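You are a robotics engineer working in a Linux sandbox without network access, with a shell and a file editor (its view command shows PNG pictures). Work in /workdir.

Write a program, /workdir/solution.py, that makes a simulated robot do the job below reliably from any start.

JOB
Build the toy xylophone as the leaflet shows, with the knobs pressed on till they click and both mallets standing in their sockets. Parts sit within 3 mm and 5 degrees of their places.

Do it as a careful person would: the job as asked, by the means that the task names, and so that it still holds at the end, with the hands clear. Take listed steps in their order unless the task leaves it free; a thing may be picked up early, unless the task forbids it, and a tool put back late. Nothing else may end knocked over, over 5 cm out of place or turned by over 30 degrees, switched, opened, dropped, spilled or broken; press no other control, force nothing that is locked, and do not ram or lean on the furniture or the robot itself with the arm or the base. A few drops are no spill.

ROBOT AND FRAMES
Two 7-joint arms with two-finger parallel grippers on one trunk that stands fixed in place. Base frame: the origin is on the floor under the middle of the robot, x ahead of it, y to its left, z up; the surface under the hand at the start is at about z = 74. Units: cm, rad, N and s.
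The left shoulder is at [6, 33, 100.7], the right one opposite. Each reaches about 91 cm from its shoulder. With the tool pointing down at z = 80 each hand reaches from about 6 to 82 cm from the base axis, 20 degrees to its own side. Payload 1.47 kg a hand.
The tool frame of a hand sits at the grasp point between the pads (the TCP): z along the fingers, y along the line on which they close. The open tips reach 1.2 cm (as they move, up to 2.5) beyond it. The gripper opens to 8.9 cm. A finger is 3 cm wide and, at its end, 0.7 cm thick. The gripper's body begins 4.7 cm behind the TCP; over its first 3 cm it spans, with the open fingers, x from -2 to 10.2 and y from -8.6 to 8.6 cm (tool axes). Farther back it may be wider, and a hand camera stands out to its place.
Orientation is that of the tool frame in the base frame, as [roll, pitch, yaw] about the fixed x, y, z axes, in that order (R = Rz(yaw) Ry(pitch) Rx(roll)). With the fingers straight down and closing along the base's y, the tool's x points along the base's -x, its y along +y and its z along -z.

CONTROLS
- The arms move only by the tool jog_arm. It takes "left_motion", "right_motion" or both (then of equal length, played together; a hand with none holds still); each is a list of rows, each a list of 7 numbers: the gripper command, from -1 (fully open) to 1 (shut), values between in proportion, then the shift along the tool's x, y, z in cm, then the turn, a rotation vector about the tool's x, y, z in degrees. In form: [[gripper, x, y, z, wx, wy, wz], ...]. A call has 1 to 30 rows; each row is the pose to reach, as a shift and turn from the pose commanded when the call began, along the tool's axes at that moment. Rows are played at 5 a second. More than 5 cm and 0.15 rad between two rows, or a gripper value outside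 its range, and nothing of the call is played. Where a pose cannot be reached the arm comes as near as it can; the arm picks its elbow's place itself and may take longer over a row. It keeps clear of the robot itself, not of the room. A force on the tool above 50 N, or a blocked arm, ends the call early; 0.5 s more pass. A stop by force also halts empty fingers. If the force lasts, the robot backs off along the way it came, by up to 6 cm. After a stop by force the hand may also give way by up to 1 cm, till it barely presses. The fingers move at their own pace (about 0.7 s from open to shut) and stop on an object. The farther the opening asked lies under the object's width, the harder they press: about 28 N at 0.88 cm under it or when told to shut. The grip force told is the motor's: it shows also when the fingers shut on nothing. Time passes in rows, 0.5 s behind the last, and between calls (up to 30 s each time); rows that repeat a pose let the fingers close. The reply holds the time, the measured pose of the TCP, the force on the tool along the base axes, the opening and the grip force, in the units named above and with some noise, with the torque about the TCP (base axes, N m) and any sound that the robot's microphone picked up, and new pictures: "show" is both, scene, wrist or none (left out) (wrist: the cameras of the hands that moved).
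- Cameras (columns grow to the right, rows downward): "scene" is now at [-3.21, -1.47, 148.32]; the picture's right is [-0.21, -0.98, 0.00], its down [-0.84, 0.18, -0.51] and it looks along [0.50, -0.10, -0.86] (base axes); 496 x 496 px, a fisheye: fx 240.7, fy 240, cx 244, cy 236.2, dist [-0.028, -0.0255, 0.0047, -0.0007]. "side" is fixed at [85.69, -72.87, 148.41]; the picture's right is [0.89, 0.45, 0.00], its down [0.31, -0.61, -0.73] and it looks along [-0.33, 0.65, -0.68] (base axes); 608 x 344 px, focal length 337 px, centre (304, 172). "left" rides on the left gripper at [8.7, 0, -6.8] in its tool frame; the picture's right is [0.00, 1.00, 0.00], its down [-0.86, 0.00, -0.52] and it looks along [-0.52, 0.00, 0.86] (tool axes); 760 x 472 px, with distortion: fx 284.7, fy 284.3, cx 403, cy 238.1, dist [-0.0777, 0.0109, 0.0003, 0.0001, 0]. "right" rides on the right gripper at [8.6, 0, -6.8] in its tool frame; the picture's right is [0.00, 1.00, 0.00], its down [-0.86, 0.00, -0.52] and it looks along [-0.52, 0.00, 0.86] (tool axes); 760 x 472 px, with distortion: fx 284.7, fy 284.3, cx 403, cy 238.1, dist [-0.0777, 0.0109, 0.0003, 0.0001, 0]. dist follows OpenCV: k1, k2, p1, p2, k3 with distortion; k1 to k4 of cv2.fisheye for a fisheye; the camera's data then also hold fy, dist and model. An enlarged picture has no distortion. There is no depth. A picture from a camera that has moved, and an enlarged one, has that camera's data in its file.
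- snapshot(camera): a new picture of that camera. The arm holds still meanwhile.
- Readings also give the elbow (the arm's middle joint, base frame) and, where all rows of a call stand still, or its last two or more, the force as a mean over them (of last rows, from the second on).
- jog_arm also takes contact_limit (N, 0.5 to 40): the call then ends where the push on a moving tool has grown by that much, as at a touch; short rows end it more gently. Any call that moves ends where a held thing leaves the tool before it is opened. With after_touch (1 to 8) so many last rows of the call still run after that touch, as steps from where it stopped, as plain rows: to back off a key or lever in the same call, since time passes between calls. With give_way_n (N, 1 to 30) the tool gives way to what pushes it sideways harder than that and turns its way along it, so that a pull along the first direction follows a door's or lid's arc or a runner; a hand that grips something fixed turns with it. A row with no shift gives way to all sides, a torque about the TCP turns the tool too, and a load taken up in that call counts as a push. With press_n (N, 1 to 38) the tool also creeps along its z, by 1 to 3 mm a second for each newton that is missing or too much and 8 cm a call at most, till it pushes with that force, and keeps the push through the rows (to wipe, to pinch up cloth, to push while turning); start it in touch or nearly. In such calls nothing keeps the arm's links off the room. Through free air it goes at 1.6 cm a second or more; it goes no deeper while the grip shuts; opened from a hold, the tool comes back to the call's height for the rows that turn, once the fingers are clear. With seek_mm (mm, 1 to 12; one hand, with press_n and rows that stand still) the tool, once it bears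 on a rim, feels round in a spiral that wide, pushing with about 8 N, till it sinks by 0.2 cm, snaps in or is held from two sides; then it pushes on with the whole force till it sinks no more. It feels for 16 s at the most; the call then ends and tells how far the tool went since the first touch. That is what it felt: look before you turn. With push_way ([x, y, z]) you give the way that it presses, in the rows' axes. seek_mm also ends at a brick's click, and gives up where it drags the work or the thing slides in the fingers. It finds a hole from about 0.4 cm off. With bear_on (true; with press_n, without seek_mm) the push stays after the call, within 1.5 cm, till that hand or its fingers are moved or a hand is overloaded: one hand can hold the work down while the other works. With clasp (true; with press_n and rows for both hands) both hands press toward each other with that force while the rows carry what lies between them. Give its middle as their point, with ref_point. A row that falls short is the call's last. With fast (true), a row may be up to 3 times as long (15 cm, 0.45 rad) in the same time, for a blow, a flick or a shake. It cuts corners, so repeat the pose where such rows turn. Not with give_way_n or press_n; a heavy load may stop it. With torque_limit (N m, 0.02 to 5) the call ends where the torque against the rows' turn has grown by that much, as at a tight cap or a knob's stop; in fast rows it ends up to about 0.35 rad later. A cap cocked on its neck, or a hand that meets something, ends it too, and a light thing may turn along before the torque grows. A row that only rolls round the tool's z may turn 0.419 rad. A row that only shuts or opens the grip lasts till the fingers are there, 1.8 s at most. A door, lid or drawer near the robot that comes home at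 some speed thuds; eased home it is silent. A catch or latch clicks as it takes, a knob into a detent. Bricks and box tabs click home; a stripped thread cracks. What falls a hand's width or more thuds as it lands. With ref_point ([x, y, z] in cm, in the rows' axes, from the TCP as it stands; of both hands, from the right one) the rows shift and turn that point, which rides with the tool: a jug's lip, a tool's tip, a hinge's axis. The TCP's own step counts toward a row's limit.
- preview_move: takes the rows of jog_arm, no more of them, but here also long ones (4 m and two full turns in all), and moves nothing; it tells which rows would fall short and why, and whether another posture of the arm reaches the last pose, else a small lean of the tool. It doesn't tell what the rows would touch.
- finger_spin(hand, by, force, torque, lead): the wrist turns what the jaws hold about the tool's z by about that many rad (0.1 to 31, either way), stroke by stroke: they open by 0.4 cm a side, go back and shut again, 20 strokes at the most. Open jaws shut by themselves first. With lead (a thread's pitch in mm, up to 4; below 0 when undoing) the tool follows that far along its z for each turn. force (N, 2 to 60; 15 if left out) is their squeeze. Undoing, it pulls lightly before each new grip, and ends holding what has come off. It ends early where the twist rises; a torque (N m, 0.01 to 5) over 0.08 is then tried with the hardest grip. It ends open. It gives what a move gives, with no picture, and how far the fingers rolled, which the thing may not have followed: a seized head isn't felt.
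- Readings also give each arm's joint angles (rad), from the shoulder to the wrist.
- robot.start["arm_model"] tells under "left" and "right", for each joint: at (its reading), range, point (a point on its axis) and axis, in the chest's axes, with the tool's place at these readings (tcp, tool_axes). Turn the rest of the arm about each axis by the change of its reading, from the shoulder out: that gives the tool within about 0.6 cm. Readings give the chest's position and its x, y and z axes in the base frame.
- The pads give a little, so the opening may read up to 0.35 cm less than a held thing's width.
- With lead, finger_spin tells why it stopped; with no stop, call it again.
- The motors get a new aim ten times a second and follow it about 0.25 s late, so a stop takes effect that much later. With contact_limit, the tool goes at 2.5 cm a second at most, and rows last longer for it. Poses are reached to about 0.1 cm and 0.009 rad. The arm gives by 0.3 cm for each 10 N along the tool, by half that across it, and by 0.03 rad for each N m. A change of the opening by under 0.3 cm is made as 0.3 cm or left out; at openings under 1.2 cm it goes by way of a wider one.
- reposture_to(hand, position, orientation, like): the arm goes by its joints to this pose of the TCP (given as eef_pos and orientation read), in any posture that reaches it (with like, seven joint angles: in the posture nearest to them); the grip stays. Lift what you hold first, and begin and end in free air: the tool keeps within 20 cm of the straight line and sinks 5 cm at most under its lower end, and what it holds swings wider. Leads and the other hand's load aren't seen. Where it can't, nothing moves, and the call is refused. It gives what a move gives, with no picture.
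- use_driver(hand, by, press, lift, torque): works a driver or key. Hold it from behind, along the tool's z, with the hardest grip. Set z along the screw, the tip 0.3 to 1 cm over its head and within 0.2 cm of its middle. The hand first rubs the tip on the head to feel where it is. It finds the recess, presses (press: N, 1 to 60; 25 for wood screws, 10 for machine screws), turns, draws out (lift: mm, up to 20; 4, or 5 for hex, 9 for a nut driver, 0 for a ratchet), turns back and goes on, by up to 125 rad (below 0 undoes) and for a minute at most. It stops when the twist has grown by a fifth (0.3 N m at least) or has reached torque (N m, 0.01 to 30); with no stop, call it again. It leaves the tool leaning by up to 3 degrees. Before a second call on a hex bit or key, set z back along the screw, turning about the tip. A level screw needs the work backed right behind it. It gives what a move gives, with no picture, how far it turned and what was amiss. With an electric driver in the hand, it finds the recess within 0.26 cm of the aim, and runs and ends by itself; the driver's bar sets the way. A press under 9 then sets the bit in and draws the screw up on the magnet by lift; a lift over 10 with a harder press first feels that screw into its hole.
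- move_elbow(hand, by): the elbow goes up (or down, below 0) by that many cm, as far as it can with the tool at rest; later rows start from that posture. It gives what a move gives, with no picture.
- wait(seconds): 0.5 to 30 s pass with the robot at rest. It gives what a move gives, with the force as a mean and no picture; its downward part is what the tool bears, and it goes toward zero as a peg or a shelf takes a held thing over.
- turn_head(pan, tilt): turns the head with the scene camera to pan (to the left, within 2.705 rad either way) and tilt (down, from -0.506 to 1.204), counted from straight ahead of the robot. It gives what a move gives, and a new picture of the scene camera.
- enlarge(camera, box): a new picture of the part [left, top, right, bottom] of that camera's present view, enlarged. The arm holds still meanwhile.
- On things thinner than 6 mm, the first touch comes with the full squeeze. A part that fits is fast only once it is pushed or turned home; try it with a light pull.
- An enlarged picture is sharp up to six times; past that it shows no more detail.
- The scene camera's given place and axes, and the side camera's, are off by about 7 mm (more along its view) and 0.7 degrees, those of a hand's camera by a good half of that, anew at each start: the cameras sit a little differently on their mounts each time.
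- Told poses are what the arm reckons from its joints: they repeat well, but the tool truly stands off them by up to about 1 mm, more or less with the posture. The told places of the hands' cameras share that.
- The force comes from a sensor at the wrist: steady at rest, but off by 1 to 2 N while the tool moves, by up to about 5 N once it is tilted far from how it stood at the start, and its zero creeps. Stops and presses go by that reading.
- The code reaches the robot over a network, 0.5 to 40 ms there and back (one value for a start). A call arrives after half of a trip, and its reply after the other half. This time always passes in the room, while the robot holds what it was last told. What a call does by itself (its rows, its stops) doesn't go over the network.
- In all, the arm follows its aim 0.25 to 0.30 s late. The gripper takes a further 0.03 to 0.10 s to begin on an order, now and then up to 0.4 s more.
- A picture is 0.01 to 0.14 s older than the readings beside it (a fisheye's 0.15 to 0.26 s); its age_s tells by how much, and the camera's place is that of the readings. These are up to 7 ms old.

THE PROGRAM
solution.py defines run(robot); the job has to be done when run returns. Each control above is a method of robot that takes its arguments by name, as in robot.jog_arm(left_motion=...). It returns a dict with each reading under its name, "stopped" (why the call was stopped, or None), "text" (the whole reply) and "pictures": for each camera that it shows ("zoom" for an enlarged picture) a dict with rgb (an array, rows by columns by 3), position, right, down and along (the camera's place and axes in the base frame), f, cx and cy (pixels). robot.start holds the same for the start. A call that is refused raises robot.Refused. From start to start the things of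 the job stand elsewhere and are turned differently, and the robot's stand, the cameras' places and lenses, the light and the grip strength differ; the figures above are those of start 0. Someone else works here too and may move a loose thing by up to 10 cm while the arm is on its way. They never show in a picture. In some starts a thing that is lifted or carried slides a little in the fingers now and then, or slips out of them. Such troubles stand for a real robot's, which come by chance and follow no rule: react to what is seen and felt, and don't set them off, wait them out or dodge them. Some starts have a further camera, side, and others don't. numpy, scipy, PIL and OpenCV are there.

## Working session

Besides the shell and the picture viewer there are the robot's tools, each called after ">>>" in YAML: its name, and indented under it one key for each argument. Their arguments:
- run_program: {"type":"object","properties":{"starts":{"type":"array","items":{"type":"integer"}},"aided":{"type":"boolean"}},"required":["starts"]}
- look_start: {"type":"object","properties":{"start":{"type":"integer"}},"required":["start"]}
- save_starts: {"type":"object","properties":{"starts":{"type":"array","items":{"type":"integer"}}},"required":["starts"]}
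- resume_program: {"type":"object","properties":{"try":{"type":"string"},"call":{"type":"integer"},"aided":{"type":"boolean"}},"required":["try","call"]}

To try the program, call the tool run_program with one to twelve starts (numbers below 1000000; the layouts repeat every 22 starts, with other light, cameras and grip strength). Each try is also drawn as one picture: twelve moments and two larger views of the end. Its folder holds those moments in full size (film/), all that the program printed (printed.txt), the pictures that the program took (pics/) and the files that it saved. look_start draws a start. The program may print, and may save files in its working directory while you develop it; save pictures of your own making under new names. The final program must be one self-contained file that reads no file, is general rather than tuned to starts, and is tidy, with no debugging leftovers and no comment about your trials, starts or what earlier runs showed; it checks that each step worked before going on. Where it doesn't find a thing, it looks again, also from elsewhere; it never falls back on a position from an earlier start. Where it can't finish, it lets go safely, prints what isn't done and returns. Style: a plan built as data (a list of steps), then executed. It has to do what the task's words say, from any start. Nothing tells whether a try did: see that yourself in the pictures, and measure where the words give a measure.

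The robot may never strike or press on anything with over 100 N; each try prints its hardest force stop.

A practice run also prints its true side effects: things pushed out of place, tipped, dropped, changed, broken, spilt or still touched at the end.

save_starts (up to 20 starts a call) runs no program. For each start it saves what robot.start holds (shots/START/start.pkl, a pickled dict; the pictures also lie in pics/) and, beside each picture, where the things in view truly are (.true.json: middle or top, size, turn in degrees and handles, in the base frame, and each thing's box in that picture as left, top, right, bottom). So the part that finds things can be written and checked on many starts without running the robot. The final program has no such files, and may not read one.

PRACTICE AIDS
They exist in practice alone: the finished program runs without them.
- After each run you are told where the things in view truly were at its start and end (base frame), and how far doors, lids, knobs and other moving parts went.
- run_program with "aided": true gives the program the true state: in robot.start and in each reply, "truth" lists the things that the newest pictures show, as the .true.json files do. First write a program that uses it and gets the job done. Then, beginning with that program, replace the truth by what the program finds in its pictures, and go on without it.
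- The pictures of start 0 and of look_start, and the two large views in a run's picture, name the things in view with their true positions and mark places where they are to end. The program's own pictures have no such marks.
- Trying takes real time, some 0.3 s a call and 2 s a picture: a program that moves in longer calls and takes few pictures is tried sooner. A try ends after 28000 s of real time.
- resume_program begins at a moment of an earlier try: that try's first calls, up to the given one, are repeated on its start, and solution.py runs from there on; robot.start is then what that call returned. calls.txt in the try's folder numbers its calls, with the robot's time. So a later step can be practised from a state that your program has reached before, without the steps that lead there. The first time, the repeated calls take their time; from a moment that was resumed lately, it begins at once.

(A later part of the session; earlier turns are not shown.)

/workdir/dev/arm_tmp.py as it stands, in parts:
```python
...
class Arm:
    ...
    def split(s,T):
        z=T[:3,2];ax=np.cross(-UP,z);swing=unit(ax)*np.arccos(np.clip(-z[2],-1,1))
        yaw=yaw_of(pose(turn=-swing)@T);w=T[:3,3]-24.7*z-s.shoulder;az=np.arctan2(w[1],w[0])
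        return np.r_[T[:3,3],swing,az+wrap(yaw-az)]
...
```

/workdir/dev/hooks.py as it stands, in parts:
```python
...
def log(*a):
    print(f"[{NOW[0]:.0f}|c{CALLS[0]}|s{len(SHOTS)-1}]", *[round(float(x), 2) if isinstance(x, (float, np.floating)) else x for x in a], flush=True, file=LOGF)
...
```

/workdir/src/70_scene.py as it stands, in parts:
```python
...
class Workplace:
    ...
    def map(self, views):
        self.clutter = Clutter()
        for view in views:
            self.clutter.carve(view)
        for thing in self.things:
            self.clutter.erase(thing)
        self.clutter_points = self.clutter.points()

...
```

>>> run_program:
  starts: [0,1,2,6,7,9,10,14,16,17,19,21]
  aided: true

```text
start 0: the program ran to its end; ended at 900 s after 466 calls; force stops 0; side effects: none; picture: runs/013_start0/film.png
truly, at the start (base frame, cm): xylophone base middle [45.3, -2.7, 77.2], turned -156.0 degrees; brown rail middle [69.1, 14.4, 75.5], turned -94.0 degrees; brown rail middle [70.7, -19.7, 75.5], turned -91.0 degrees; red bar middle [40.5, 18.9, 74.5], turned -86.0 degrees; orange bar middle [56.5, -35.4, 74.5], turned -89.0 degrees; yellow bar middle [87.5, 26.6, 74.5], turned -29.0 degrees; green bar middle [54.7, 41.5, 74.5], turned 65.0 degrees; teal bar middle [52.0, -45.2, 74.5], turned -59.0 degrees; blue bar middle [60.0, -24.8, 74.5], turned -84.0 degrees; purple bar middle [59.4, 30.1, 74.5], turned 141.0 degrees; pink bar middle [49.4, -30.7, 74.5], turned -86.0 degrees; white keeper strip middle [74.4, 13.1, 74.5], turned -89.0 degrees; white keeper strip middle [75.8, -19.0, 74.5], turned -93.0 degrees; mallet middle [67.4, -39.3, 82.0], turned 97.0 degrees; mallet middle [72.9, -38.7, 82.0], turned 97.0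 degrees; black knob middle [59.9, 18.0, 74.8], turned 140.0 degrees
truly, at the end (base frame, cm): xylophone base middle [45.4, -2.6, 77.2], turned -156.0 degrees; brown rail middle [45.6, 1.2, 77.1], turned 28.0 degrees; brown rail middle [48.4, -5.1, 77.1], turned -160.0 degrees; red bar middle [55.9, 2.0, 77.4], turned -156.0 degrees; orange bar middle [53.4, 0.9, 77.4], turned 24.0 degrees; yellow bar middle [50.8, -0.3, 77.4], turned -157.0 degrees; green bar middle [48.2, -1.3, 77.4], turned 23.0 degrees; teal bar middle [45.8, -2.5, 77.4], turned 24.0 degrees; blue bar middle [43.2, -3.6, 77.4], turned 24.0 degrees; purple bar middle [40.6, -4.7, 77.4], turned 24.0 degrees; pink bar middle [38.0, -5.8, 77.4], turned 23.0 degrees; white keeper strip middle [45.6, 1.2, 79.0], turned -152.0 degrees; white keeper strip middle [48.4, -5.1, 79.0], turned 20.0 degrees; mallet middle [33.0, -10.5, 83.1], turned -8.0 degrees; mallet middle [31.3, -6.5, 83.1], turned -134.0 degrees; black knob middle [34.2, -4.7, 80.4], turned -79.0 degrees
[179] the fingers do not hold the red bar
[331] the left arm finds no clear way
The xylophone is built.

start 1: the program ran to its end; ended at 946 s after 502 calls; force stops 0; side effects: none; picture: runs/013_start1/film.png
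truly, at the start (base frame, cm): xylophone base middle [55.8, -3.6, 77.2], turned -93.0 degrees; brown rail middle [70.1, 17.4, 75.5], turned -87.0 degrees; brown rail middle [66.6, -13.2, 75.5], turned -89.0 degrees; red bar middle [53.7, 23.0, 74.5], turned -93.0 degrees; orange bar middle [44.0, -32.5, 74.5], turned -97.0 degrees; yellow bar middle [51.3, 46.1, 74.5], turned 116.0 degrees; green bar middle [57.7, 17.1, 74.5], turned -95.0 degrees; teal bar middle [54.7, -42.6, 74.5], turned 71.0 degrees; blue bar middle [48.3, -25.6, 74.5], turned -98.0 degrees; purple bar middle [49.3, 32.0, 74.5], turned -101.0 degrees; pink bar middle [83.2, -26.2, 74.5], turned 91.0 degrees; white keeper strip middle [77.6, 8.1, 74.5], turned -89.0 degrees; white keeper strip middle [72.2, -18.8, 74.5], turned -85.0 degrees; mallet middle [72.0, -40.3, 82.0], turned 84.0 degrees; mallet middle [77.6, -40.9, 82.0], turned 84.0 degrees; black knob middle [66.0, 42.8, 74.8], turned 113.0 degrees
truly, at the end (base frame, cm): xylophone base middle [49.1, -3.3, 77.2], turned -82.0 degrees; brown rail middle [45.5, -2.1, 77.1], turned -78.0 degrees; brown rail middle [52.3, -1.1, 77.1], turned -86.0 degrees; red bar middle [47.5, 8.1, 77.4], turned -81.0 degrees; orange bar middle [47.9, 5.3, 77.4], turned -81.0 degrees; yellow bar middle [48.3, 2.5, 77.4], turned 98.0 degrees; green bar middle [48.7, -0.2, 77.4], turned -82.0 degrees; teal bar middle [49.2, -2.9, 77.4], turned 98.0 degrees; blue bar middle [49.5, -5.7, 77.4], turned -82.0 degrees; purple bar middle [49.9, -8.5, 77.4], turned -82.0 degrees; pink bar middle [50.4, -11.3, 77.4], turned 98.0 degrees; white keeper strip middle [52.3, -1.1, 79.0], turned -86.0 degrees; white keeper strip middle [45.5, -2.1, 79.0],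 turned -78.0 degrees; mallet middle [53.3, -17.4, 83.1], turned 82.0 degrees; mallet middle [49.3, -18.1, 83.1], turned 111.0 degrees; black knob middle [53.3, -14.0, 80.6], turned 99.0 degrees
[114] the base is not where it was
[532] the keeper strip does not sit right
The xylophone is built.

start 2: the program ran to its end; ended at 838 s after 435 calls; force stops 0; side effects: none; picture: runs/013_start2/film.png
truly, at the start (base frame, cm): xylophone base middle [57.7, -4.0, 77.2], turned -86.0 degrees; brown rail middle [53.5, 37.3, 75.5], turned 15.0 degrees; brown rail middle [68.9, -20.0, 75.5], turned -92.0 degrees; red bar middle [47.5, 23.1, 74.5], turned -84.0 degrees; orange bar middle [60.9, -32.9, 74.5], turned 0.0 degrees; yellow bar middle [50.6, 29.3, 74.5], turned 97.0 degrees; green bar middle [54.5, 16.6, 74.5], turned -85.0 degrees; teal bar middle [42.2, -42.6, 74.5], turned 64.0 degrees; blue bar middle [40.5, -16.8, 74.5], turned -121.0 degrees; purple bar middle [64.7, 22.2, 74.5], turned 1.0 degrees; pink bar middle [89.7, -42.6, 74.5], turned 99.0 degrees; white keeper strip middle [73.9, 11.6, 74.5], turned -89.0 degrees; white keeper strip middle [74.0, -19.7, 74.5], turned -87.0 degrees; mallet middle [69.4, -39.1, 82.0], turned 94.0 degrees; mallet middle [75.0, -38.6, 82.0], turned 94.0 degrees; black knob middle [71.5, 42.4, 74.8], turned -63.0 degrees
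truly, at the end (base frame, cm): xylophone base middle [57.7, -4.0, 77.2], turned -86.0 degrees; brown rail middle [54.1, -2.5, 77.1], turned -82.0 degrees; brown rail middle [61.0, -2.0, 77.1], turned -90.0 degrees; red bar middle [56.9, 7.5, 77.4], turned -86.0 degrees; orange bar middle [57.1, 4.7, 77.4], turned 94.0 degrees; yellow bar middle [57.3, 1.9, 77.4], turned 94.0 degrees; green bar middle [57.5, -0.8, 77.4], turned -86.0 degrees; teal bar middle [57.7, -3.7, 77.4], turned 94.0 degrees; blue bar middle [57.9, -6.4, 77.4], turned -86.0 degrees; purple bar middle [58.1, -9.2, 77.4], turned 94.0 degrees; pink bar middle [58.3, -12.0, 77.4], turned 94.0 degrees; white keeper strip middle [73.9, 11.6, 74.5], turned -89.0 degrees; white keeper strip middle [61.0, -2.0, 79.0], turned 90.0 degrees; mallet middle [69.4, -39.1, 82.0], turned 94.0 degrees; mallet middle [75.0, -38.6, 82.0], turned 94.0 degrees; black knob middle [71.5, 42.4, 74.8], turned -63.0 degrees
[495] the keeper strip does not sit right
[576] the keeper strip does not sit right
[659] the keeper strip does not sit right
[744] the keeper strip does not sit right
[835] the keeper strip does not sit right
Stopped: the keeper strip does not sit right. Not fitted: keeper strip, knob, mallet

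start 6: the program ran to its end; ended at 590 s after 314 calls; force stops 0; side effects: none; picture: runs/013_start6/film.png
truly, at the start (base frame, cm): xylophone base middle [53.6, -7.9, 77.2], turned -87.0 degrees; brown rail middle [69.4, 7.0, 75.5], turned -91.0 degrees; brown rail middle [77.3, -9.3, 75.5], turned -89.0 degrees; red bar middle [52.1, 18.6, 74.5], turned -97.0 degrees; orange bar middle [64.8, -53.4, 74.5], turned -88.0 degrees; yellow bar middle [47.7, 30.1, 74.5], turned -86.0 degrees; green bar middle [46.4, 12.9, 74.5], turned -97.0 degrees; teal bar middle [39.6, -38.7, 74.5], turned -97.0 degrees; blue bar middle [54.8, -31.0, 74.5], turned -65.0 degrees; purple bar middle [60.8, 42.5, 74.5], turned -83.0 degrees; pink bar middle [76.3, -46.1, 74.5], turned 105.0 degrees; white keeper strip middle [74.0, 8.5, 74.5], turned -90.0 degrees; white keeper strip middle [64.6, -10.7, 74.5], turned 90.0 degrees; mallet middle [67.0, -34.2, 82.0], turned 114.0 degrees; mallet middle [72.1, -31.9, 82.0], turned 114.0 degrees; black knob middle [69.2, 30.6, 74.8], turned -102.0 degrees
truly, at the end (base frame, cm): xylophone base middle [53.6, -7.9, 77.2], turned -87.0 degrees; brown rail middle [56.9, -6.0, 77.1], turned -91.0 degrees; brown rail middle [50.0, -6.4, 77.1], turned -83.0 degrees; red bar middle [53.0, 3.5, 77.4], turned -87.0 degrees; orange bar middle [53.1, 0.7, 77.4], turned -87.0 degrees; yellow bar middle [53.2, -2.0, 77.4], turned -87.0 degrees; green bar middle [53.4, -4.9, 77.4], turned -87.0 degrees; teal bar middle [53.6, -7.6, 77.4], turned -87.0 degrees; blue bar middle [53.7, -10.4, 77.4], turned -88.0 degrees; purple bar middle [53.8, -13.2, 77.4], turned -87.0 degrees; pink bar middle [54.0, -16.0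, 77.4], turned 93.0 degrees; white keeper strip middle [74.0, 8.5, 74.5], turned -90.0 degrees; white keeper strip middle [64.7, -10.7, 74.5], turned 91.0 degrees; mallet middle [67.0, -34.2, 82.0], turned 114.0 degrees; mallet middle [72.1, -31.9, 82.0], turned 114.0 degrees; black knob middle [69.2, 30.6, 74.8], turned -102.0 degrees
[492] the fingers do not hold the keeper strip
[562] the base is not where it was
Stopped: the left arm finds no clear way. Not fitted: keeper strip, knob, mallet

start 7: the program ran to its end; ended at 393 s after 208 calls; force stops 0; side effects: xy bar purple is still touched; picture: runs/013_start7/film.png
truly, at the start (base frame, cm): xylophone base middle [54.6, -6.2, 77.2], turned -101.0 degrees; brown rail middle [70.6, 12.7, 75.5], turned -91.0 degrees; brown rail middle [68.0, -21.0, 75.5], turned -89.0 degrees; red bar middle [57.3, 15.8, 74.5], turned -99.0 degrees; orange bar middle [51.2, -41.1, 74.5], turned -84.0 degrees; yellow bar middle [57.9, 38.7, 74.5], turned -79.0 degrees; green bar middle [65.2, 29.3, 74.5], turned 90.0 degrees; teal bar middle [38.3, -48.1, 74.5], turned -76.0 degrees; blue bar middle [56.1, -27.5, 74.5], turned -95.0 degrees; purple bar middle [77.7, 39.3, 74.5], turned -170.0 degrees; pink bar middle [51.0, -32.4, 74.5], turned -90.0 degrees; white keeper strip middle [75.2, 6.3, 74.5], turned -88.0 degrees; white keeper strip middle [74.0, -24.4, 74.5], turned -85.0 degrees; mallet middle [71.4, -43.0, 82.0], turned 86.0 degrees; mallet middle [76.9, -43.4, 82.0], turned 86.0 degrees; black knob middle [44.6, 19.1, 74.8], turned -44.0 degrees
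truly, at the end (base frame, cm): xylophone base middle [54.6, -6.1, 77.2], turned -101.0 degrees; brown rail middle [51.5, -3.8, 77.1], turned -97.0 degrees; brown rail middle [58.3, -5.1, 77.1], turned -105.0 degrees; red bar middle [56.8, 5.2, 77.4], turned -101.0 degrees; orange bar middle [56.3, 2.5, 77.4], turned -101.0 degrees; yellow bar middle [55.7, -0.3, 77.4], turned -100.0 degrees; green bar middle [55.2, -3.1, 77.4], turned 78.0 degrees; teal bar middle [54.7, -5.8, 77.4], turned -101.0 degrees; blue bar middle [54.1, -8.5, 77.4], turned -101.0 degrees; purple bar middle [77.9, 39.4, 80.6], turned -170.0 degrees; pink bar middle [51.0, -32.4, 74.5], turned -90.0 degrees; white keeper strip middle [75.2, 6.3, 74.5], turned -88.0 degrees; white keeper strip middle [74.0, -24.4, 74.5], turned -85.0 degrees; mallet middle [71.4, -43.0, 82.0], turned 86.0 degrees; mallet middle [76.9, -43.4, 82.0], turned 86.0 degrees; black knob middle [44.6, 19.1, 74.8], turned -44.0 degrees
[391] the left arm finds no clear way
Stopped: the left arm finds no clear way. Not fitted: purple bar, pink bar, keeper strip, knob, mallet

start 9: the program ran to its end; ended at 751 s after 382 calls; force stops 0; side effects: none; picture: runs/013_start9/film.png
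truly, at the start (base frame, cm): xylophone base middle [48.3, -3.1, 77.2], turned -74.0 degrees; brown rail middle [68.1, 14.5, 75.5], turned -88.0 degrees; brown rail middle [67.2, -22.5, 75.5], turned -90.0 degrees; red bar middle [56.1, 23.2, 74.5], turned -85.0 degrees; orange bar middle [53.0, -32.4, 74.5], turned -52.0 degrees; yellow bar middle [45.6, 35.3, 74.5], turned -34.0 degrees; green bar middle [55.4, 17.9, 74.5], turned -92.0 degrees; teal bar middle [62.3, -47.7, 74.5], turned 91.0 degrees; blue bar middle [56.5, -24.0, 74.5], turned -90.0 degrees; purple bar middle [58.0, 49.6, 74.5], turned -34.0 degrees; pink bar middle [63.1, -1.3, 74.5], turned -10.0 degrees; white keeper strip middle [72.8, 12.8, 74.5], turned -95.0 degrees; white keeper strip middle [90.0, -32.4, 74.5], turned -78.0 degrees; mallet middle [68.4, -40.7, 82.0], turned 89.0 degrees; mallet middle [74.0, -40.8, 82.0], turned 89.0 degrees; black knob middle [82.0, 29.3, 74.8], turned 136.0 degrees
truly, at the end (base frame, cm): xylophone base middle [48.3, -3.1, 77.2], turned -74.0 degrees; brown rail middle [44.5, -2.4, 77.1], turned 110.0 degrees; brown rail middle [51.2, -0.6, 77.1], turned -78.0 degrees; red bar middle [45.2, 8.0, 77.4], turned -74.0 degrees; orange bar middle [46.0, 5.3, 77.4], turned -74.0 degrees; yellow bar middle [46.7, 2.6, 77.4], turned -74.0 degrees; green bar middle [47.5, -0.1, 77.4], turned -74.0 degrees; teal bar middle [48.3, -2.8, 77.4], turned 106.0 degrees; blue bar middle [48.9, -5.5, 77.4], turned -74.0 degrees; purple bar middle [49.7, -8.2, 77.4], turned -75.0 degrees; pink bar middle [50.5, -10.9, 77.4], turned 106.0 degrees; white keeper strip middle [51.1, -0.5, 79.0], turned 102.0 degrees; white keeper strip middle [90.0, -32.4, 74.5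], turned -78.0 degrees; mallet middle [68.4, -40.7, 82.0], turned 89.0 degrees; mallet middle [74.0, -40.8, 82.0], turned 89.0 degrees; black knob middle [82.0, 29.3, 74.8], turned 136.0 degrees
[470] the fingers do not hold the keeper strip
[555] the keeper strip does not sit right
[617] the fingers do not hold the keeper strip
[682] the fingers do not hold the keeper strip
[749] the fingers do not hold the keeper strip
Stopped: the fingers do not hold the keeper strip. Not fitted: keeper strip, knob, mallet

start 10: the program ran to its end; ended at 1359 s after 685 calls; force stops 0; side effects: none; picture: runs/013_start10/film.png
truly, at the start (base frame, cm): xylophone base middle [47.1, 7.0, 77.2], turned -156.0 degrees; brown rail middle [68.9, 21.5, 75.5], turned -91.0 degrees; brown rail middle [69.5, -8.1, 75.5], turned -93.0 degrees; red bar middle [36.4, 26.5, 74.5], turned -84.0 degrees; orange bar middle [42.2, -25.7, 74.5], turned -97.0 degrees; yellow bar middle [53.4, 27.9, 74.5], turned 107.0 degrees; green bar middle [81.5, 39.5, 74.5], turned 148.0 degrees; teal bar middle [56.9, -36.4, 74.5], turned 114.0 degrees; blue bar middle [86.3, -27.1, 74.5], turned 153.0 degrees; purple bar middle [36.7, 38.9, 74.5], turned -28.0 degrees; pink bar middle [46.6, -15.6, 74.5], turned -93.0 degrees; white keeper strip middle [73.7, 24.7, 74.5], turned -90.0 degrees; white keeper strip middle [73.3, -9.7, 74.5], turned -89.0 degrees; mallet middle [70.3, -30.9, 82.0], turned 83.0 degrees; mallet middle [75.9, -31.6, 82.0], turned 83.0 degrees; black knob middle [51.2, 48.0, 74.8], turned -103.0 degrees
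truly, at the end (base frame, cm): xylophone base middle [47.2, 7.1, 77.2], turned -157.0 degrees; brown rail middle [47.4, 11.0, 77.1], turned 27.0 degrees; brown rail middle [50.1, 4.6, 77.1], turned -160.0 degrees; red bar middle [57.8, 11.7, 77.4], turned -157.0 degrees; orange bar middle [55.2, 10.6, 77.4], turned 23.0 degrees; yellow bar middle [52.6, 9.4, 77.4], turned 24.0 degrees; green bar middle [50.0, 8.4, 77.4], turned 23.0 degrees; teal bar middle [47.5, 7.3, 77.4], turned -157.0 degrees; blue bar middle [44.9, 6.1, 77.4], turned -157.0 degrees; purple bar middle [42.4, 5.0, 77.4], turned -157.0 degrees; pink bar middle [39.8, 3.9, 77.4], turned -157.0 degrees; white keeper strip middle [50.2, 4.6, 79.0], turned 19.0 degrees; white keeper strip middle [47.4, 10.9, 79.0], turned 27.0 degrees; mallet middle [70.3, -30.9, 82.0], turned 83.0 degrees; mallet middle [75.9, -31.6, 82.0], turned 83.0 degrees; black knob middle [51.0, 24.0, 74.9], turned 124.0 degrees
[279] the fingers met something beside the green bar
[450] the fingers do not hold the blue bar
[671] the keeper strip does not sit right
[752] the keeper strip does not sit right
[833] the keeper strip does not sit right
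[1080] the knob does not sit right
[1171] the knob does not go into its seat
[1248] the left arm was stopped: stopped in row 12 (left hand): the held thing left the tool; the commanded pose is now the measured one
[1303] the knob is not where it was
[1359] the knob is not where it was
Stopped: the knob is not where it was. Not fitted: knob, mallet

start 14: the program ran to its end; ended at 592 s after 301 calls; force stops 0; side effects: none; picture: runs/013_start14/film.png
truly, at the start (base frame, cm): xylophone base middle [53.8, -4.1, 77.2], turned -92.0 degrees; brown rail middle [67.0, 11.0, 75.5], turned -89.0 degrees; brown rail middle [65.8, -18.6, 75.5], turned -94.0 degrees; red bar middle [53.8, 24.4, 74.5], turned -84.0 degrees; orange bar middle [41.0, -32.6, 74.5], turned -13.0 degrees; yellow bar middle [52.9, 40.5, 74.5], turned 179.0 degrees; green bar middle [46.5, 16.6, 74.5], turned -86.0 degrees; teal bar middle [79.8, -46.1, 74.5], turned 55.0 degrees; blue bar middle [56.3, -24.6, 74.5], turned -100.0 degrees; purple bar middle [66.1, 42.4, 74.5], turned -68.0 degrees; pink bar middle [54.9, -33.8, 74.5], turned -80.0 degrees; white keeper strip middle [72.8, 16.2, 74.5], turned -93.0 degrees; white keeper strip middle [70.7, -19.5, 74.5], turned -94.0 degrees; mallet middle [60.9, -42.9, 82.0], turned 107.0 degrees; mallet middle [66.2, -41.2, 82.0], turned 107.0 degrees; black knob middle [65.6, 31.7, 74.8], turned -82.0 degrees
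truly, at the end (base frame, cm): xylophone base middle [53.8, -4.1, 77.2], turned -92.0 degrees; brown rail middle [57.3, -2.5, 77.1], turned -96.0 degrees; brown rail middle [50.4, -2.2, 77.1], turned -88.0 degrees; red bar middle [54.3, 7.4, 77.4], turned -93.0 degrees; orange bar middle [54.1, 4.6, 77.4], turned -92.0 degrees; yellow bar middle [54.0, 1.8, 77.4], turned 88.0 degrees; green bar middle [54.0, -1.0, 77.4], turned -93.0 degrees; teal bar middle [53.8, -3.7, 77.4], turned 88.0 degrees; blue bar middle [54.3, -8.5, 78.1], turned -153.0 degrees; purple bar middle [66.1, 42.4, 74.5], turned -68.0 degrees; pink bar middle [54.9, -33.8, 74.5], turned -80.0 degrees; white keeper strip middle [72.8, 16.2, 74.5], turned -93.0 degrees; white keeper strip middle [70.7, -19.5, 74.5], turned -94.0 degrees; mallet middle [60.9, -42.9, 82.0], turned 107.0 degrees; mallet middle [66.2, -41.2, 82.0], turned 107.0 degrees; black knob middle [65.6, 31.7, 74.8], turned -82.0 degrees
[304] the fingers do not hold the teal bar
[407] the right arm was stopped: stopped in row 9 (right hand): the held thing left the tool; the commanded pose is now the measured one
[453] no blue bar was found within reach
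[499] no blue bar was found within reach
[544] no blue bar was found within reach
[592] no blue bar was found within reach
Stopped: no blue bar was found within reach. Not fitted: blue bar, purple bar, pink bar, keeper strip, knob, mallet

start 16: the program ran to its end; ended at 972 s after 469 calls; force stops 0; side effects: none; picture: runs/013_start16/film.png
truly, at the start (base frame, cm): xylophone base middle [57.5, -2.5, 77.2], turned -97.0 degrees; brown rail middle [69.3, 17.9, 75.5], turned -89.0 degrees; brown rail middle [70.7, -16.8, 75.5], turned -90.0 degrees; red bar middle [40.0, 18.6, 74.5], turned 96.0 degrees; orange bar middle [51.4, -32.3, 74.5], turned 178.0 degrees; yellow bar middle [50.3, 40.6, 74.5], turned -60.0 degrees; green bar middle [56.9, 19.8, 74.5], turned -74.0 degrees; teal bar middle [81.5, -40.9, 74.5], turned 5.0 degrees; blue bar middle [62.6, -26.9, 74.5], turned -95.0 degrees; purple bar middle [64.4, 32.1, 74.5], turned -173.0 degrees; pink bar middle [71.9, -46.1, 74.5], turned 90.0 degrees; white keeper strip middle [74.9, 14.3, 74.5], turned -93.0 degrees; white keeper strip middle [75.0, -19.3, 74.5], turned -87.0 degrees; mallet middle [70.0, -40.3, 82.0], turned 95.0 degrees; mallet middle [75.6, -39.8, 82.0], turned 95.0 degrees; black knob middle [88.8, 37.1, 74.8], turned 100.0 degrees
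truly, at the end (base frame, cm): xylophone base middle [57.5, -2.5, 77.2], turned -97.0 degrees; brown rail middle [54.4, -0.4, 77.1], turned 87.0 degrees; brown rail middle [61.2, -1.3, 77.1], turned 79.0 degrees; red bar middle [59.1, 8.9, 77.4], turned 83.0 degrees; orange bar middle [58.7, 6.1, 77.4], turned 82.0 degrees; yellow bar middle [58.3, 3.3, 77.4], turned -97.0 degrees; green bar middle [58.0, 0.5, 77.4], turned -97.0 degrees; teal bar middle [57.6, -2.2, 77.4], turned -97.0 degrees; blue bar middle [57.2, -5.0, 77.4], turned -97.0 degrees; purple bar middle [56.9, -7.8, 77.4], turned -97.0 degrees; pink bar middle [56.6, -10.5, 77.4], turned 83.0 degrees; white keeper strip middle [74.9, 14.3, 74.5], turned -93.0 degrees; white keeper strip middle [75.3, -19.2, 74.5], turned -87.0 degrees; mallet middle [70.0, -40.3, 82.0], turned 95.0 degrees; mallet middle [75.6, -39.8, 82.0], turned 95.0 degrees; black knob middle [88.8, 37.1, 74.8], turned 100.0 degrees
[437] no pink bar was found within reach
[482] no pink bar was found within reach
[626] the base is not where it was
[711] the base is not where it was
[795] the base is not where it was
[877] the base is not where it was
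[961] the base is not where it was
Stopped: the base is not where it was. Not fitted: keeper strip, knob, mallet

start 17: the program ran to its end; ended at 710 s after 371 calls; force stops 0; side effects: none; picture: runs/013_start17/film.png
truly, at the start (base frame, cm): xylophone base middle [50.3, -3.0, 77.2], turned -83.0 degrees; brown rail middle [70.2, 14.1, 75.5], turned -87.0 degrees; brown rail middle [68.4, -20.9, 75.5], turned -91.0 degrees; red bar middle [56.5, 23.7, 74.5], turned -91.0 degrees; orange bar middle [50.9, -35.8, 74.5], turned -105.0 degrees; yellow bar middle [47.0, 33.5, 74.5], turned 15.0 degrees; green bar middle [45.2, 18.5, 74.5], turned -83.0 degrees; teal bar middle [47.5, -45.8, 74.5], turned -68.0 degrees; blue bar middle [51.9, -25.5, 74.5], turned 88.0 degrees; purple bar middle [60.1, 33.0, 74.5], turned -138.0 degrees; pink bar middle [79.6, -38.9, 74.5], turned -26.0 degrees; white keeper strip middle [74.5, 14.0, 74.5], turned -91.0 degrees; white keeper strip middle [73.1, -16.4, 74.5], turned -85.0 degrees; mallet middle [64.3, -42.9, 82.0], turned 104.0 degrees; mallet middle [69.8, -41.6, 82.0], turned 104.0 degrees; black knob middle [72.9, 39.0, 74.8], turned -176.0 degrees
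truly, at the end (base frame, cm): xylophone base middle [50.3, -3.0, 77.2], turned -83.0 degrees; brown rail middle [46.6, -1.7, 77.1], turned -79.0 degrees; brown rail middle [53.5, -0.8, 77.1], turned -87.0 degrees; red bar middle [48.9, 8.4, 77.4], turned -82.0 degrees; orange bar middle [49.3, 5.7, 77.4], turned -83.0 degrees; yellow bar middle [49.6, 2.8, 77.4], turned 97.0 degrees; green bar middle [50.0, 0.1, 77.4], turned -83.0 degrees; teal bar middle [50.2, -2.6, 77.4], turned -83.0 degrees; blue bar middle [50.6, -5.4, 77.4], turned 97.0 degrees; purple bar middle [51.0, -8.2, 77.4], turned -83.0 degrees; pink bar middle [51.3, -10.9, 77.4], turned -83.0 degrees; white keeper strip middle [74.5, 14.0, 74.5], turned -91.0 degrees; white keeper strip middle [53.6, -0.8, 79.0], turned -87.0 degrees; mallet middle [64.3, -42.9, 82.0], turned 104.0 degrees; mallet middle [69.8, -41.6, 82.0], turned 104.0 degrees; black knob middle [63.8, 9.7, 74.8], turned -48.0 degrees
[446] the keeper strip does not sit right
[511] the fingers do not hold the keeper strip
[575] the fingers do not hold the keeper strip
[641] the fingers do not hold the keeper strip
[707] the fingers do not hold the keeper strip
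Stopped: the fingers do not hold the keeper strip. Not fitted: keeper strip, knob, mallet

start 19: the program ran to its end; ended at 1289 s after 686 calls; force stops 0; side effects: none; picture: runs/013_start19/film.png
truly, at the start (base frame, cm): xylophone base middle [44.3, -4.3, 77.2], turned 60.0 degrees; brown rail middle [68.7, 11.3, 75.5], turned -88.0 degrees; brown rail middle [66.6, -20.1, 75.5], turned -90.0 degrees; red bar middle [55.9, 44.6, 74.5], turned 124.0 degrees; orange bar middle [42.8, -31.1, 74.5], turned -162.0 degrees; yellow bar middle [58.9, 29.1, 74.5], turned 172.0 degrees; green bar middle [59.4, 17.6, 74.5], turned -90.0 degrees; teal bar middle [58.0, -41.2, 74.5], turned -139.0 degrees; blue bar middle [78.1, -51.0, 74.5], turned -56.0 degrees; purple bar middle [43.3, 24.7, 74.5], turned 76.0 degrees; pink bar middle [60.1, -28.9, 74.5], turned -38.0 degrees; white keeper strip middle [75.0, 12.6, 74.5], turned 84.0 degrees; white keeper strip middle [72.2, -18.6, 74.5], turned -101.0 degrees; mallet middle [71.2, -39.2, 82.0], turned 92.0 degrees; mallet middle [76.8, -39.0, 82.0], turned 92.0 degrees; black knob middle [67.7, 38.5, 74.8], turned -143.0 degrees
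truly, at the end (base frame, cm): xylophone base middle [44.3, -4.5, 77.2], turned 61.0 degrees; brown rail middle [40.5, -4.3, 77.1], turned -123.0 degrees; brown rail middle [46.5, -7.6, 77.1], turned -115.0 degrees; red bar middle [38.7, -14.5, 77.4], turned 61.0 degrees; orange bar middle [40.1, -12.0, 77.4], turned -120.0 degrees; yellow bar middle [41.4, -9.6, 77.4], turned 61.0 degrees; green bar middle [42.8, -7.1, 77.4], turned -119.0 degrees; teal bar middle [44.2, -4.8, 77.4], turned -120.0 degrees; blue bar middle [45.6, -2.3, 77.4], turned -120.0 degrees; purple bar middle [47.0, 0.2, 77.4], turned 61.0 degrees; pink bar middle [48.3, 2.6, 77.4], turned -120.0 degrees; white keeper strip middle [40.5, -4.3, 79.0], turned -123.0 degrees; white keeper strip middle [46.5, -7.7, 79.0], turned -115.0 degrees; mallet middle [71.2, -39.2, 82.0], turned 92.0 degrees; mallet middle [76.8, -39.0, 82.0], turned 92.0 degrees; black knob middle [52.0, 3.9, 80.6], turned 106.0 degrees
[240] the orange bar does not go into its seat
[557] the keeper strip does not sit right
[635] the keeper strip does not sit right
[897] the knob does not sit right
[989] the knob does not go into its seat
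[1084] the knob does not go into its seat
[1197] the knob does not sit right
[1286] the knob does not sit right
Stopped: the knob does not sit right. Not fitted: knob, mallet

start 21: the program ran to its end; ended at 515 s after 269 calls; force stops 0; side effects: none; picture: runs/013_start21/film.png
truly, at the start (base frame, cm): xylophone base middle [43.4, -4.7, 77.2], turned 2.0 degrees; brown rail middle [67.6, 5.7, 75.5], turned -89.0 degrees; brown rail middle [68.0, -25.0, 75.5], turned -87.0 degrees; red bar middle [35.8, 17.1, 74.5], turned -76.0 degrees; orange bar middle [51.4, -40.7, 74.5], turned -82.0 degrees; yellow bar middle [63.6, 39.9, 74.5], turned 145.0 degrees; green bar middle [53.8, 14.8, 74.5], turned 62.0 degrees; teal bar middle [58.0, -45.9, 74.5], turned -88.0 degrees; blue bar middle [61.8, -52.4, 74.5], turned -97.0 degrees; purple bar middle [43.3, 37.7, 74.5], turned 47.0 degrees; pink bar middle [50.9, -23.1, 74.5], turned 66.0 degrees; white keeper strip middle [72.1, 9.1, 74.5], turned -86.0 degrees; white keeper strip middle [73.7, -23.6, 74.5], turned -92.0 degrees; mallet middle [73.8, -46.5, 82.0], turned 112.0 degrees; mallet middle [79.0, -44.3, 82.0], turned 112.0 degrees; black knob middle [60.1, 23.2, 74.8], turned 33.0 degrees
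truly, at the end (base frame, cm): xylophone base middle [43.4, -4.7, 77.2], turned 2.0 degrees; brown rail middle [41.6, -1.3, 77.1], turned -1.0 degrees; brown rail middle [41.9, -8.3, 77.1], turned -174.0 degrees; red bar middle [31.9, -5.3, 77.4], turned -178.0 degrees; orange bar middle [34.8, -5.1, 77.4], turned 3.0 degrees; yellow bar middle [37.6, -5.0, 77.4], turned 3.0 degrees; green bar middle [40.4, -4.9, 77.4], turned 2.0 degrees; teal bar middle [43.1, -4.8, 77.4], turned 3.0 degrees; blue bar middle [45.9, -4.5, 77.4], turned -177.0 degrees; purple bar middle [48.7, -4.5, 77.4], turned 3.0 degrees; pink bar middle [51.5, -4.3, 77.4], turned -177.0 degrees; white keeper strip middle [72.1, 9.1, 74.5], turned -86.0 degrees; white keeper strip middle [41.8, -8.3, 79.0], turned -173.0 degrees; mallet middle [73.8, -46.5, 82.0], turned 112.0 degrees; mallet middle [79.0, -44.3, 82.0], turned 112.0 degrees; black knob middle [60.1, 23.2, 74.8], turned 33.0 degrees
[492] the keeper strip does not sit right
Stopped: the left arm finds no clear way. Not fitted: keeper strip, knob, mallet
```

```bash
cd /workdir
cat > dev/slides.py <<'E'
import sys,re,glob,numpy as np
for f in sorted(glob.glob(f'/workdir/runs/{sys.argv[1]}_start*/log.txt')):
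    mv='';seq=[];out=[];base=[]
    def flush():
        if seq and max(abs(np.array([s[:3] for s in seq])).max(0)[[0,2]].max(),max(s[3] for s in seq)/8)>float(sys.argv[2]): out.append(mv+' '+' '.join(f'({s[0]:.2f},{s[2]:.2f},t{s[3]:.0f})' for s in seq))
    for l in open(f):
        if 'MOVE' in l: flush();seq=[];mv=l.split(']')[0].split('|')[2]+' '+' '.join(l.split('MOVE')[1].split()[:7])
        m=re.search(r'true \[([^\]]*)\] t(\d+)',l)
        if m: seq.append([*map(float,m.group(1).split()),float(m.group(2))])
    flush();print(f.split('/')[3],len(out));[print('    ',o[:230]) for o in out[:9]]
E
python3 dev/slides.py 013 0.24
```

```text
013_start0 1
     s99 knob l c3 p0 o0 60,18 >57,7 (0.07,-0.01,t0) (0.26,0.23,t2) (0.23,0.23,t2)
013_start1 5
     s95 keeper strip l c2 p0 o4 52,-1 (-0.01,-0.56,t0) (-0.06,-0.11,t0) (-0.06,-0.13,t0)
     s100 keeper strip l c6 p30 o3 k12 (0.02,-0.25,t0)
     s116 knob l c3 p0 o0 62,42 >43,10 (3.62,-6.08,t0)
     s121 knob l c3 p0 o0 66,43 >53,-14 (0.02,0.00,t0) (0.12,0.18,t4) (0.17,0.25,t4)
     s126 knob l c5 p20 o-0 84,28 >48,-15 (-0.02,-3.81,t0) (-0.04,-1.63,t0)
013_start10 8
     s86 pink bar l c6 p0 o-0 46,-16 (-0.07,-0.06,t0) (-0.11,-0.44,t0) (-0.09,-0.06,t0)
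     s91 keeper strip l c2 p0 o4 74,25 (-0.13,-0.04,t0) (-0.09,-0.32,t2) (-0.03,-0.36,t2)
     s106 keeper strip l c2 p0 o4 47,11 (-0.04,-0.51,t0) (-0.04,-0.13,t1) (-0.10,-0.14,t1) (-0.09,-0.11,t0)
     s122 keeper strip l c2 p0 o4 50,4 (0.05,-0.60,t0) (-0.12,-0.15,t0) (-0.10,-0.16,t0)
     s137 keeper strip l c2 p0 o4 47,11 (0.03,-0.54,t0) (-0.07,-0.19,t1) (-0.02,-0.22,t1)
     s147 knob l c3 p0 o0 68,46 >59,17 (0.24,0.26,t4)
     s152 knob l c3 p0 o0 51,48 >62,9 (0.06,-0.08,t0) (0.24,0.17,t5) (0.23,0.20,t5)
     s157 knob l c3 p0 o0 56,49 >36,5 (0.23,0.40,t4) (0.21,0.40,t4)
013_start14 0
013_start16 0
013_start17 3
     s47 teal bar r c6 p10 o-0 47,-46 (0.23,0.05,t0) (0.22,-0.34,t1) (0.10,0.06,t1)
     s57 purple bar l c6 p0 o-0 60,33 (0.04,-0.11,t0) (0.07,-0.40,t0) (0.02,-0.04,t0)
     s62 pink bar r c9 p20 o-0 80,-39 (0.14,-0.06,t0) (0.09,-0.25,t1) (0.09,-0.18,t0)
013_start19 5
     s30 orange bar r c6 p0 o-0 43,-31 (-0.08,0.04,t0) (0.00,0.04,t0) (-0.01,0.07,t0) (-0.08,-0.30,t2) (-0.18,-0.40,t3) (-0.17,-0.50,t3) (-0.24,-0.48,t3) (-0.20,-0.49,t3)
     s54 yellow bar l c6 p0 o-0 59,29 (0.28,-0.11,t0) (0.13,-0.13,t0) (0.14,-0.10,t0) (0.18,-0.10,t0)
     s100 keeper strip r c2 p0 o4 46,-8 (0.12,-0.51,t0) (-0.02,-0.09,t0) (0.05,-0.08,t1)
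     s115 keeper strip r c2 p0 o4 40,-4 (0.17,-0.46,t0) (0.05,-0.06,t0) (0.04,-0.04,t0)
     s136 knob l c3 p0 o0 72,39 >41,-19 (0.26,-0.11,t0)
013_start2 5
     s60 pink bar r c4 p40 o-2 90,-43 (0.28,-0.05,t0)
     s83 keeper strip r c2 p0 o4 61,-2 (-0.03,-0.59,t0) (0.05,-0.08,t0) (0.07,-0.13,t1)
     s98 keeper strip r c2 p0 o4 54,-3 (0.10,-0.45,t0) (0.07,-0.12,t0) (0.08,-0.14,t0)
     s113 keeper strip r c2 p0 o4 61,-2 (0.05,-0.59,t0) (0.02,-0.13,t0) (0.05,-0.07,t1) (0.06,-0.10,t1)
     s129 keeper strip r c2 p0 o4 54,-2 (-0.04,-0.52,t0) (0.07,-0.06,t0) (0.04,-0.15,t0) (0.06,-0.14,t0) (0.03,-0.08,t1)
013_start21 1
     s52 blue bar l c6 p10 o-2 35,-30 (0.01,-0.07,t0) (-0.09,-0.26,t3) (-0.02,0.04,t0)
013_start6 3
     s20 rail r c5 p40 o-1 k-12 77,-9 (0.39,0.02,t0)
     s51 teal bar r c6 p10 o-0 40,-39 (0.12,0.01,t0) (0.15,-0.27,t0) (-0.00,0.03,t0)
     s56 blue bar r c6 p0 o-0 55,-31 (0.23,0.02,t0) (0.18,0.03,t0) (0.27,0.04,t0)
013_start7 1
     s42 green bar l c6 p10 o-0 65,29 (-0.26,0.03,t0) (-0.22,-0.01,t1) (-0.23,-0.02,t0)
013_start9 2
     s15 rail r c4 p0 o4 67,-23 >51,-1 (0.29,0.04,t0) (0.23,0.06,t0) (0.20,0.03,t0)
     s79 keeper strip l c3 p0 o4 73,13 (0.06,-0.03,t0) (0.09,-0.33,t3) (0.14,-0.37,t2)
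```

```bash
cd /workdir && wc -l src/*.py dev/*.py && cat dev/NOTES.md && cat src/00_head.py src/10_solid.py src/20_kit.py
```

```text
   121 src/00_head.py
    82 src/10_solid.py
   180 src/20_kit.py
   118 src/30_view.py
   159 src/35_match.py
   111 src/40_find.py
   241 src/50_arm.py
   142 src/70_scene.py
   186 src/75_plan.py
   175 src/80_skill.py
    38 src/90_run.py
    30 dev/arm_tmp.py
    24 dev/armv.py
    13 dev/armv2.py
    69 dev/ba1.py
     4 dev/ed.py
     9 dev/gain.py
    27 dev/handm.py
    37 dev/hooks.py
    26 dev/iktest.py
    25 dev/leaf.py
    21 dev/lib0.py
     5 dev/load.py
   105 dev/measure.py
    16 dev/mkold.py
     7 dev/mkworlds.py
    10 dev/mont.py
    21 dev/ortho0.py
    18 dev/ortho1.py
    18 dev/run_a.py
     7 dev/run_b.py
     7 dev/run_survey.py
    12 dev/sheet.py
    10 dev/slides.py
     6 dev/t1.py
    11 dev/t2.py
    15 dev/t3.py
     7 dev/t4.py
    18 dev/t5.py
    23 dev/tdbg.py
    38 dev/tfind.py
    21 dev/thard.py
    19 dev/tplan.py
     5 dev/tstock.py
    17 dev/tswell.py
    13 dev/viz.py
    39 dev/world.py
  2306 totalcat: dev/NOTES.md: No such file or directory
```

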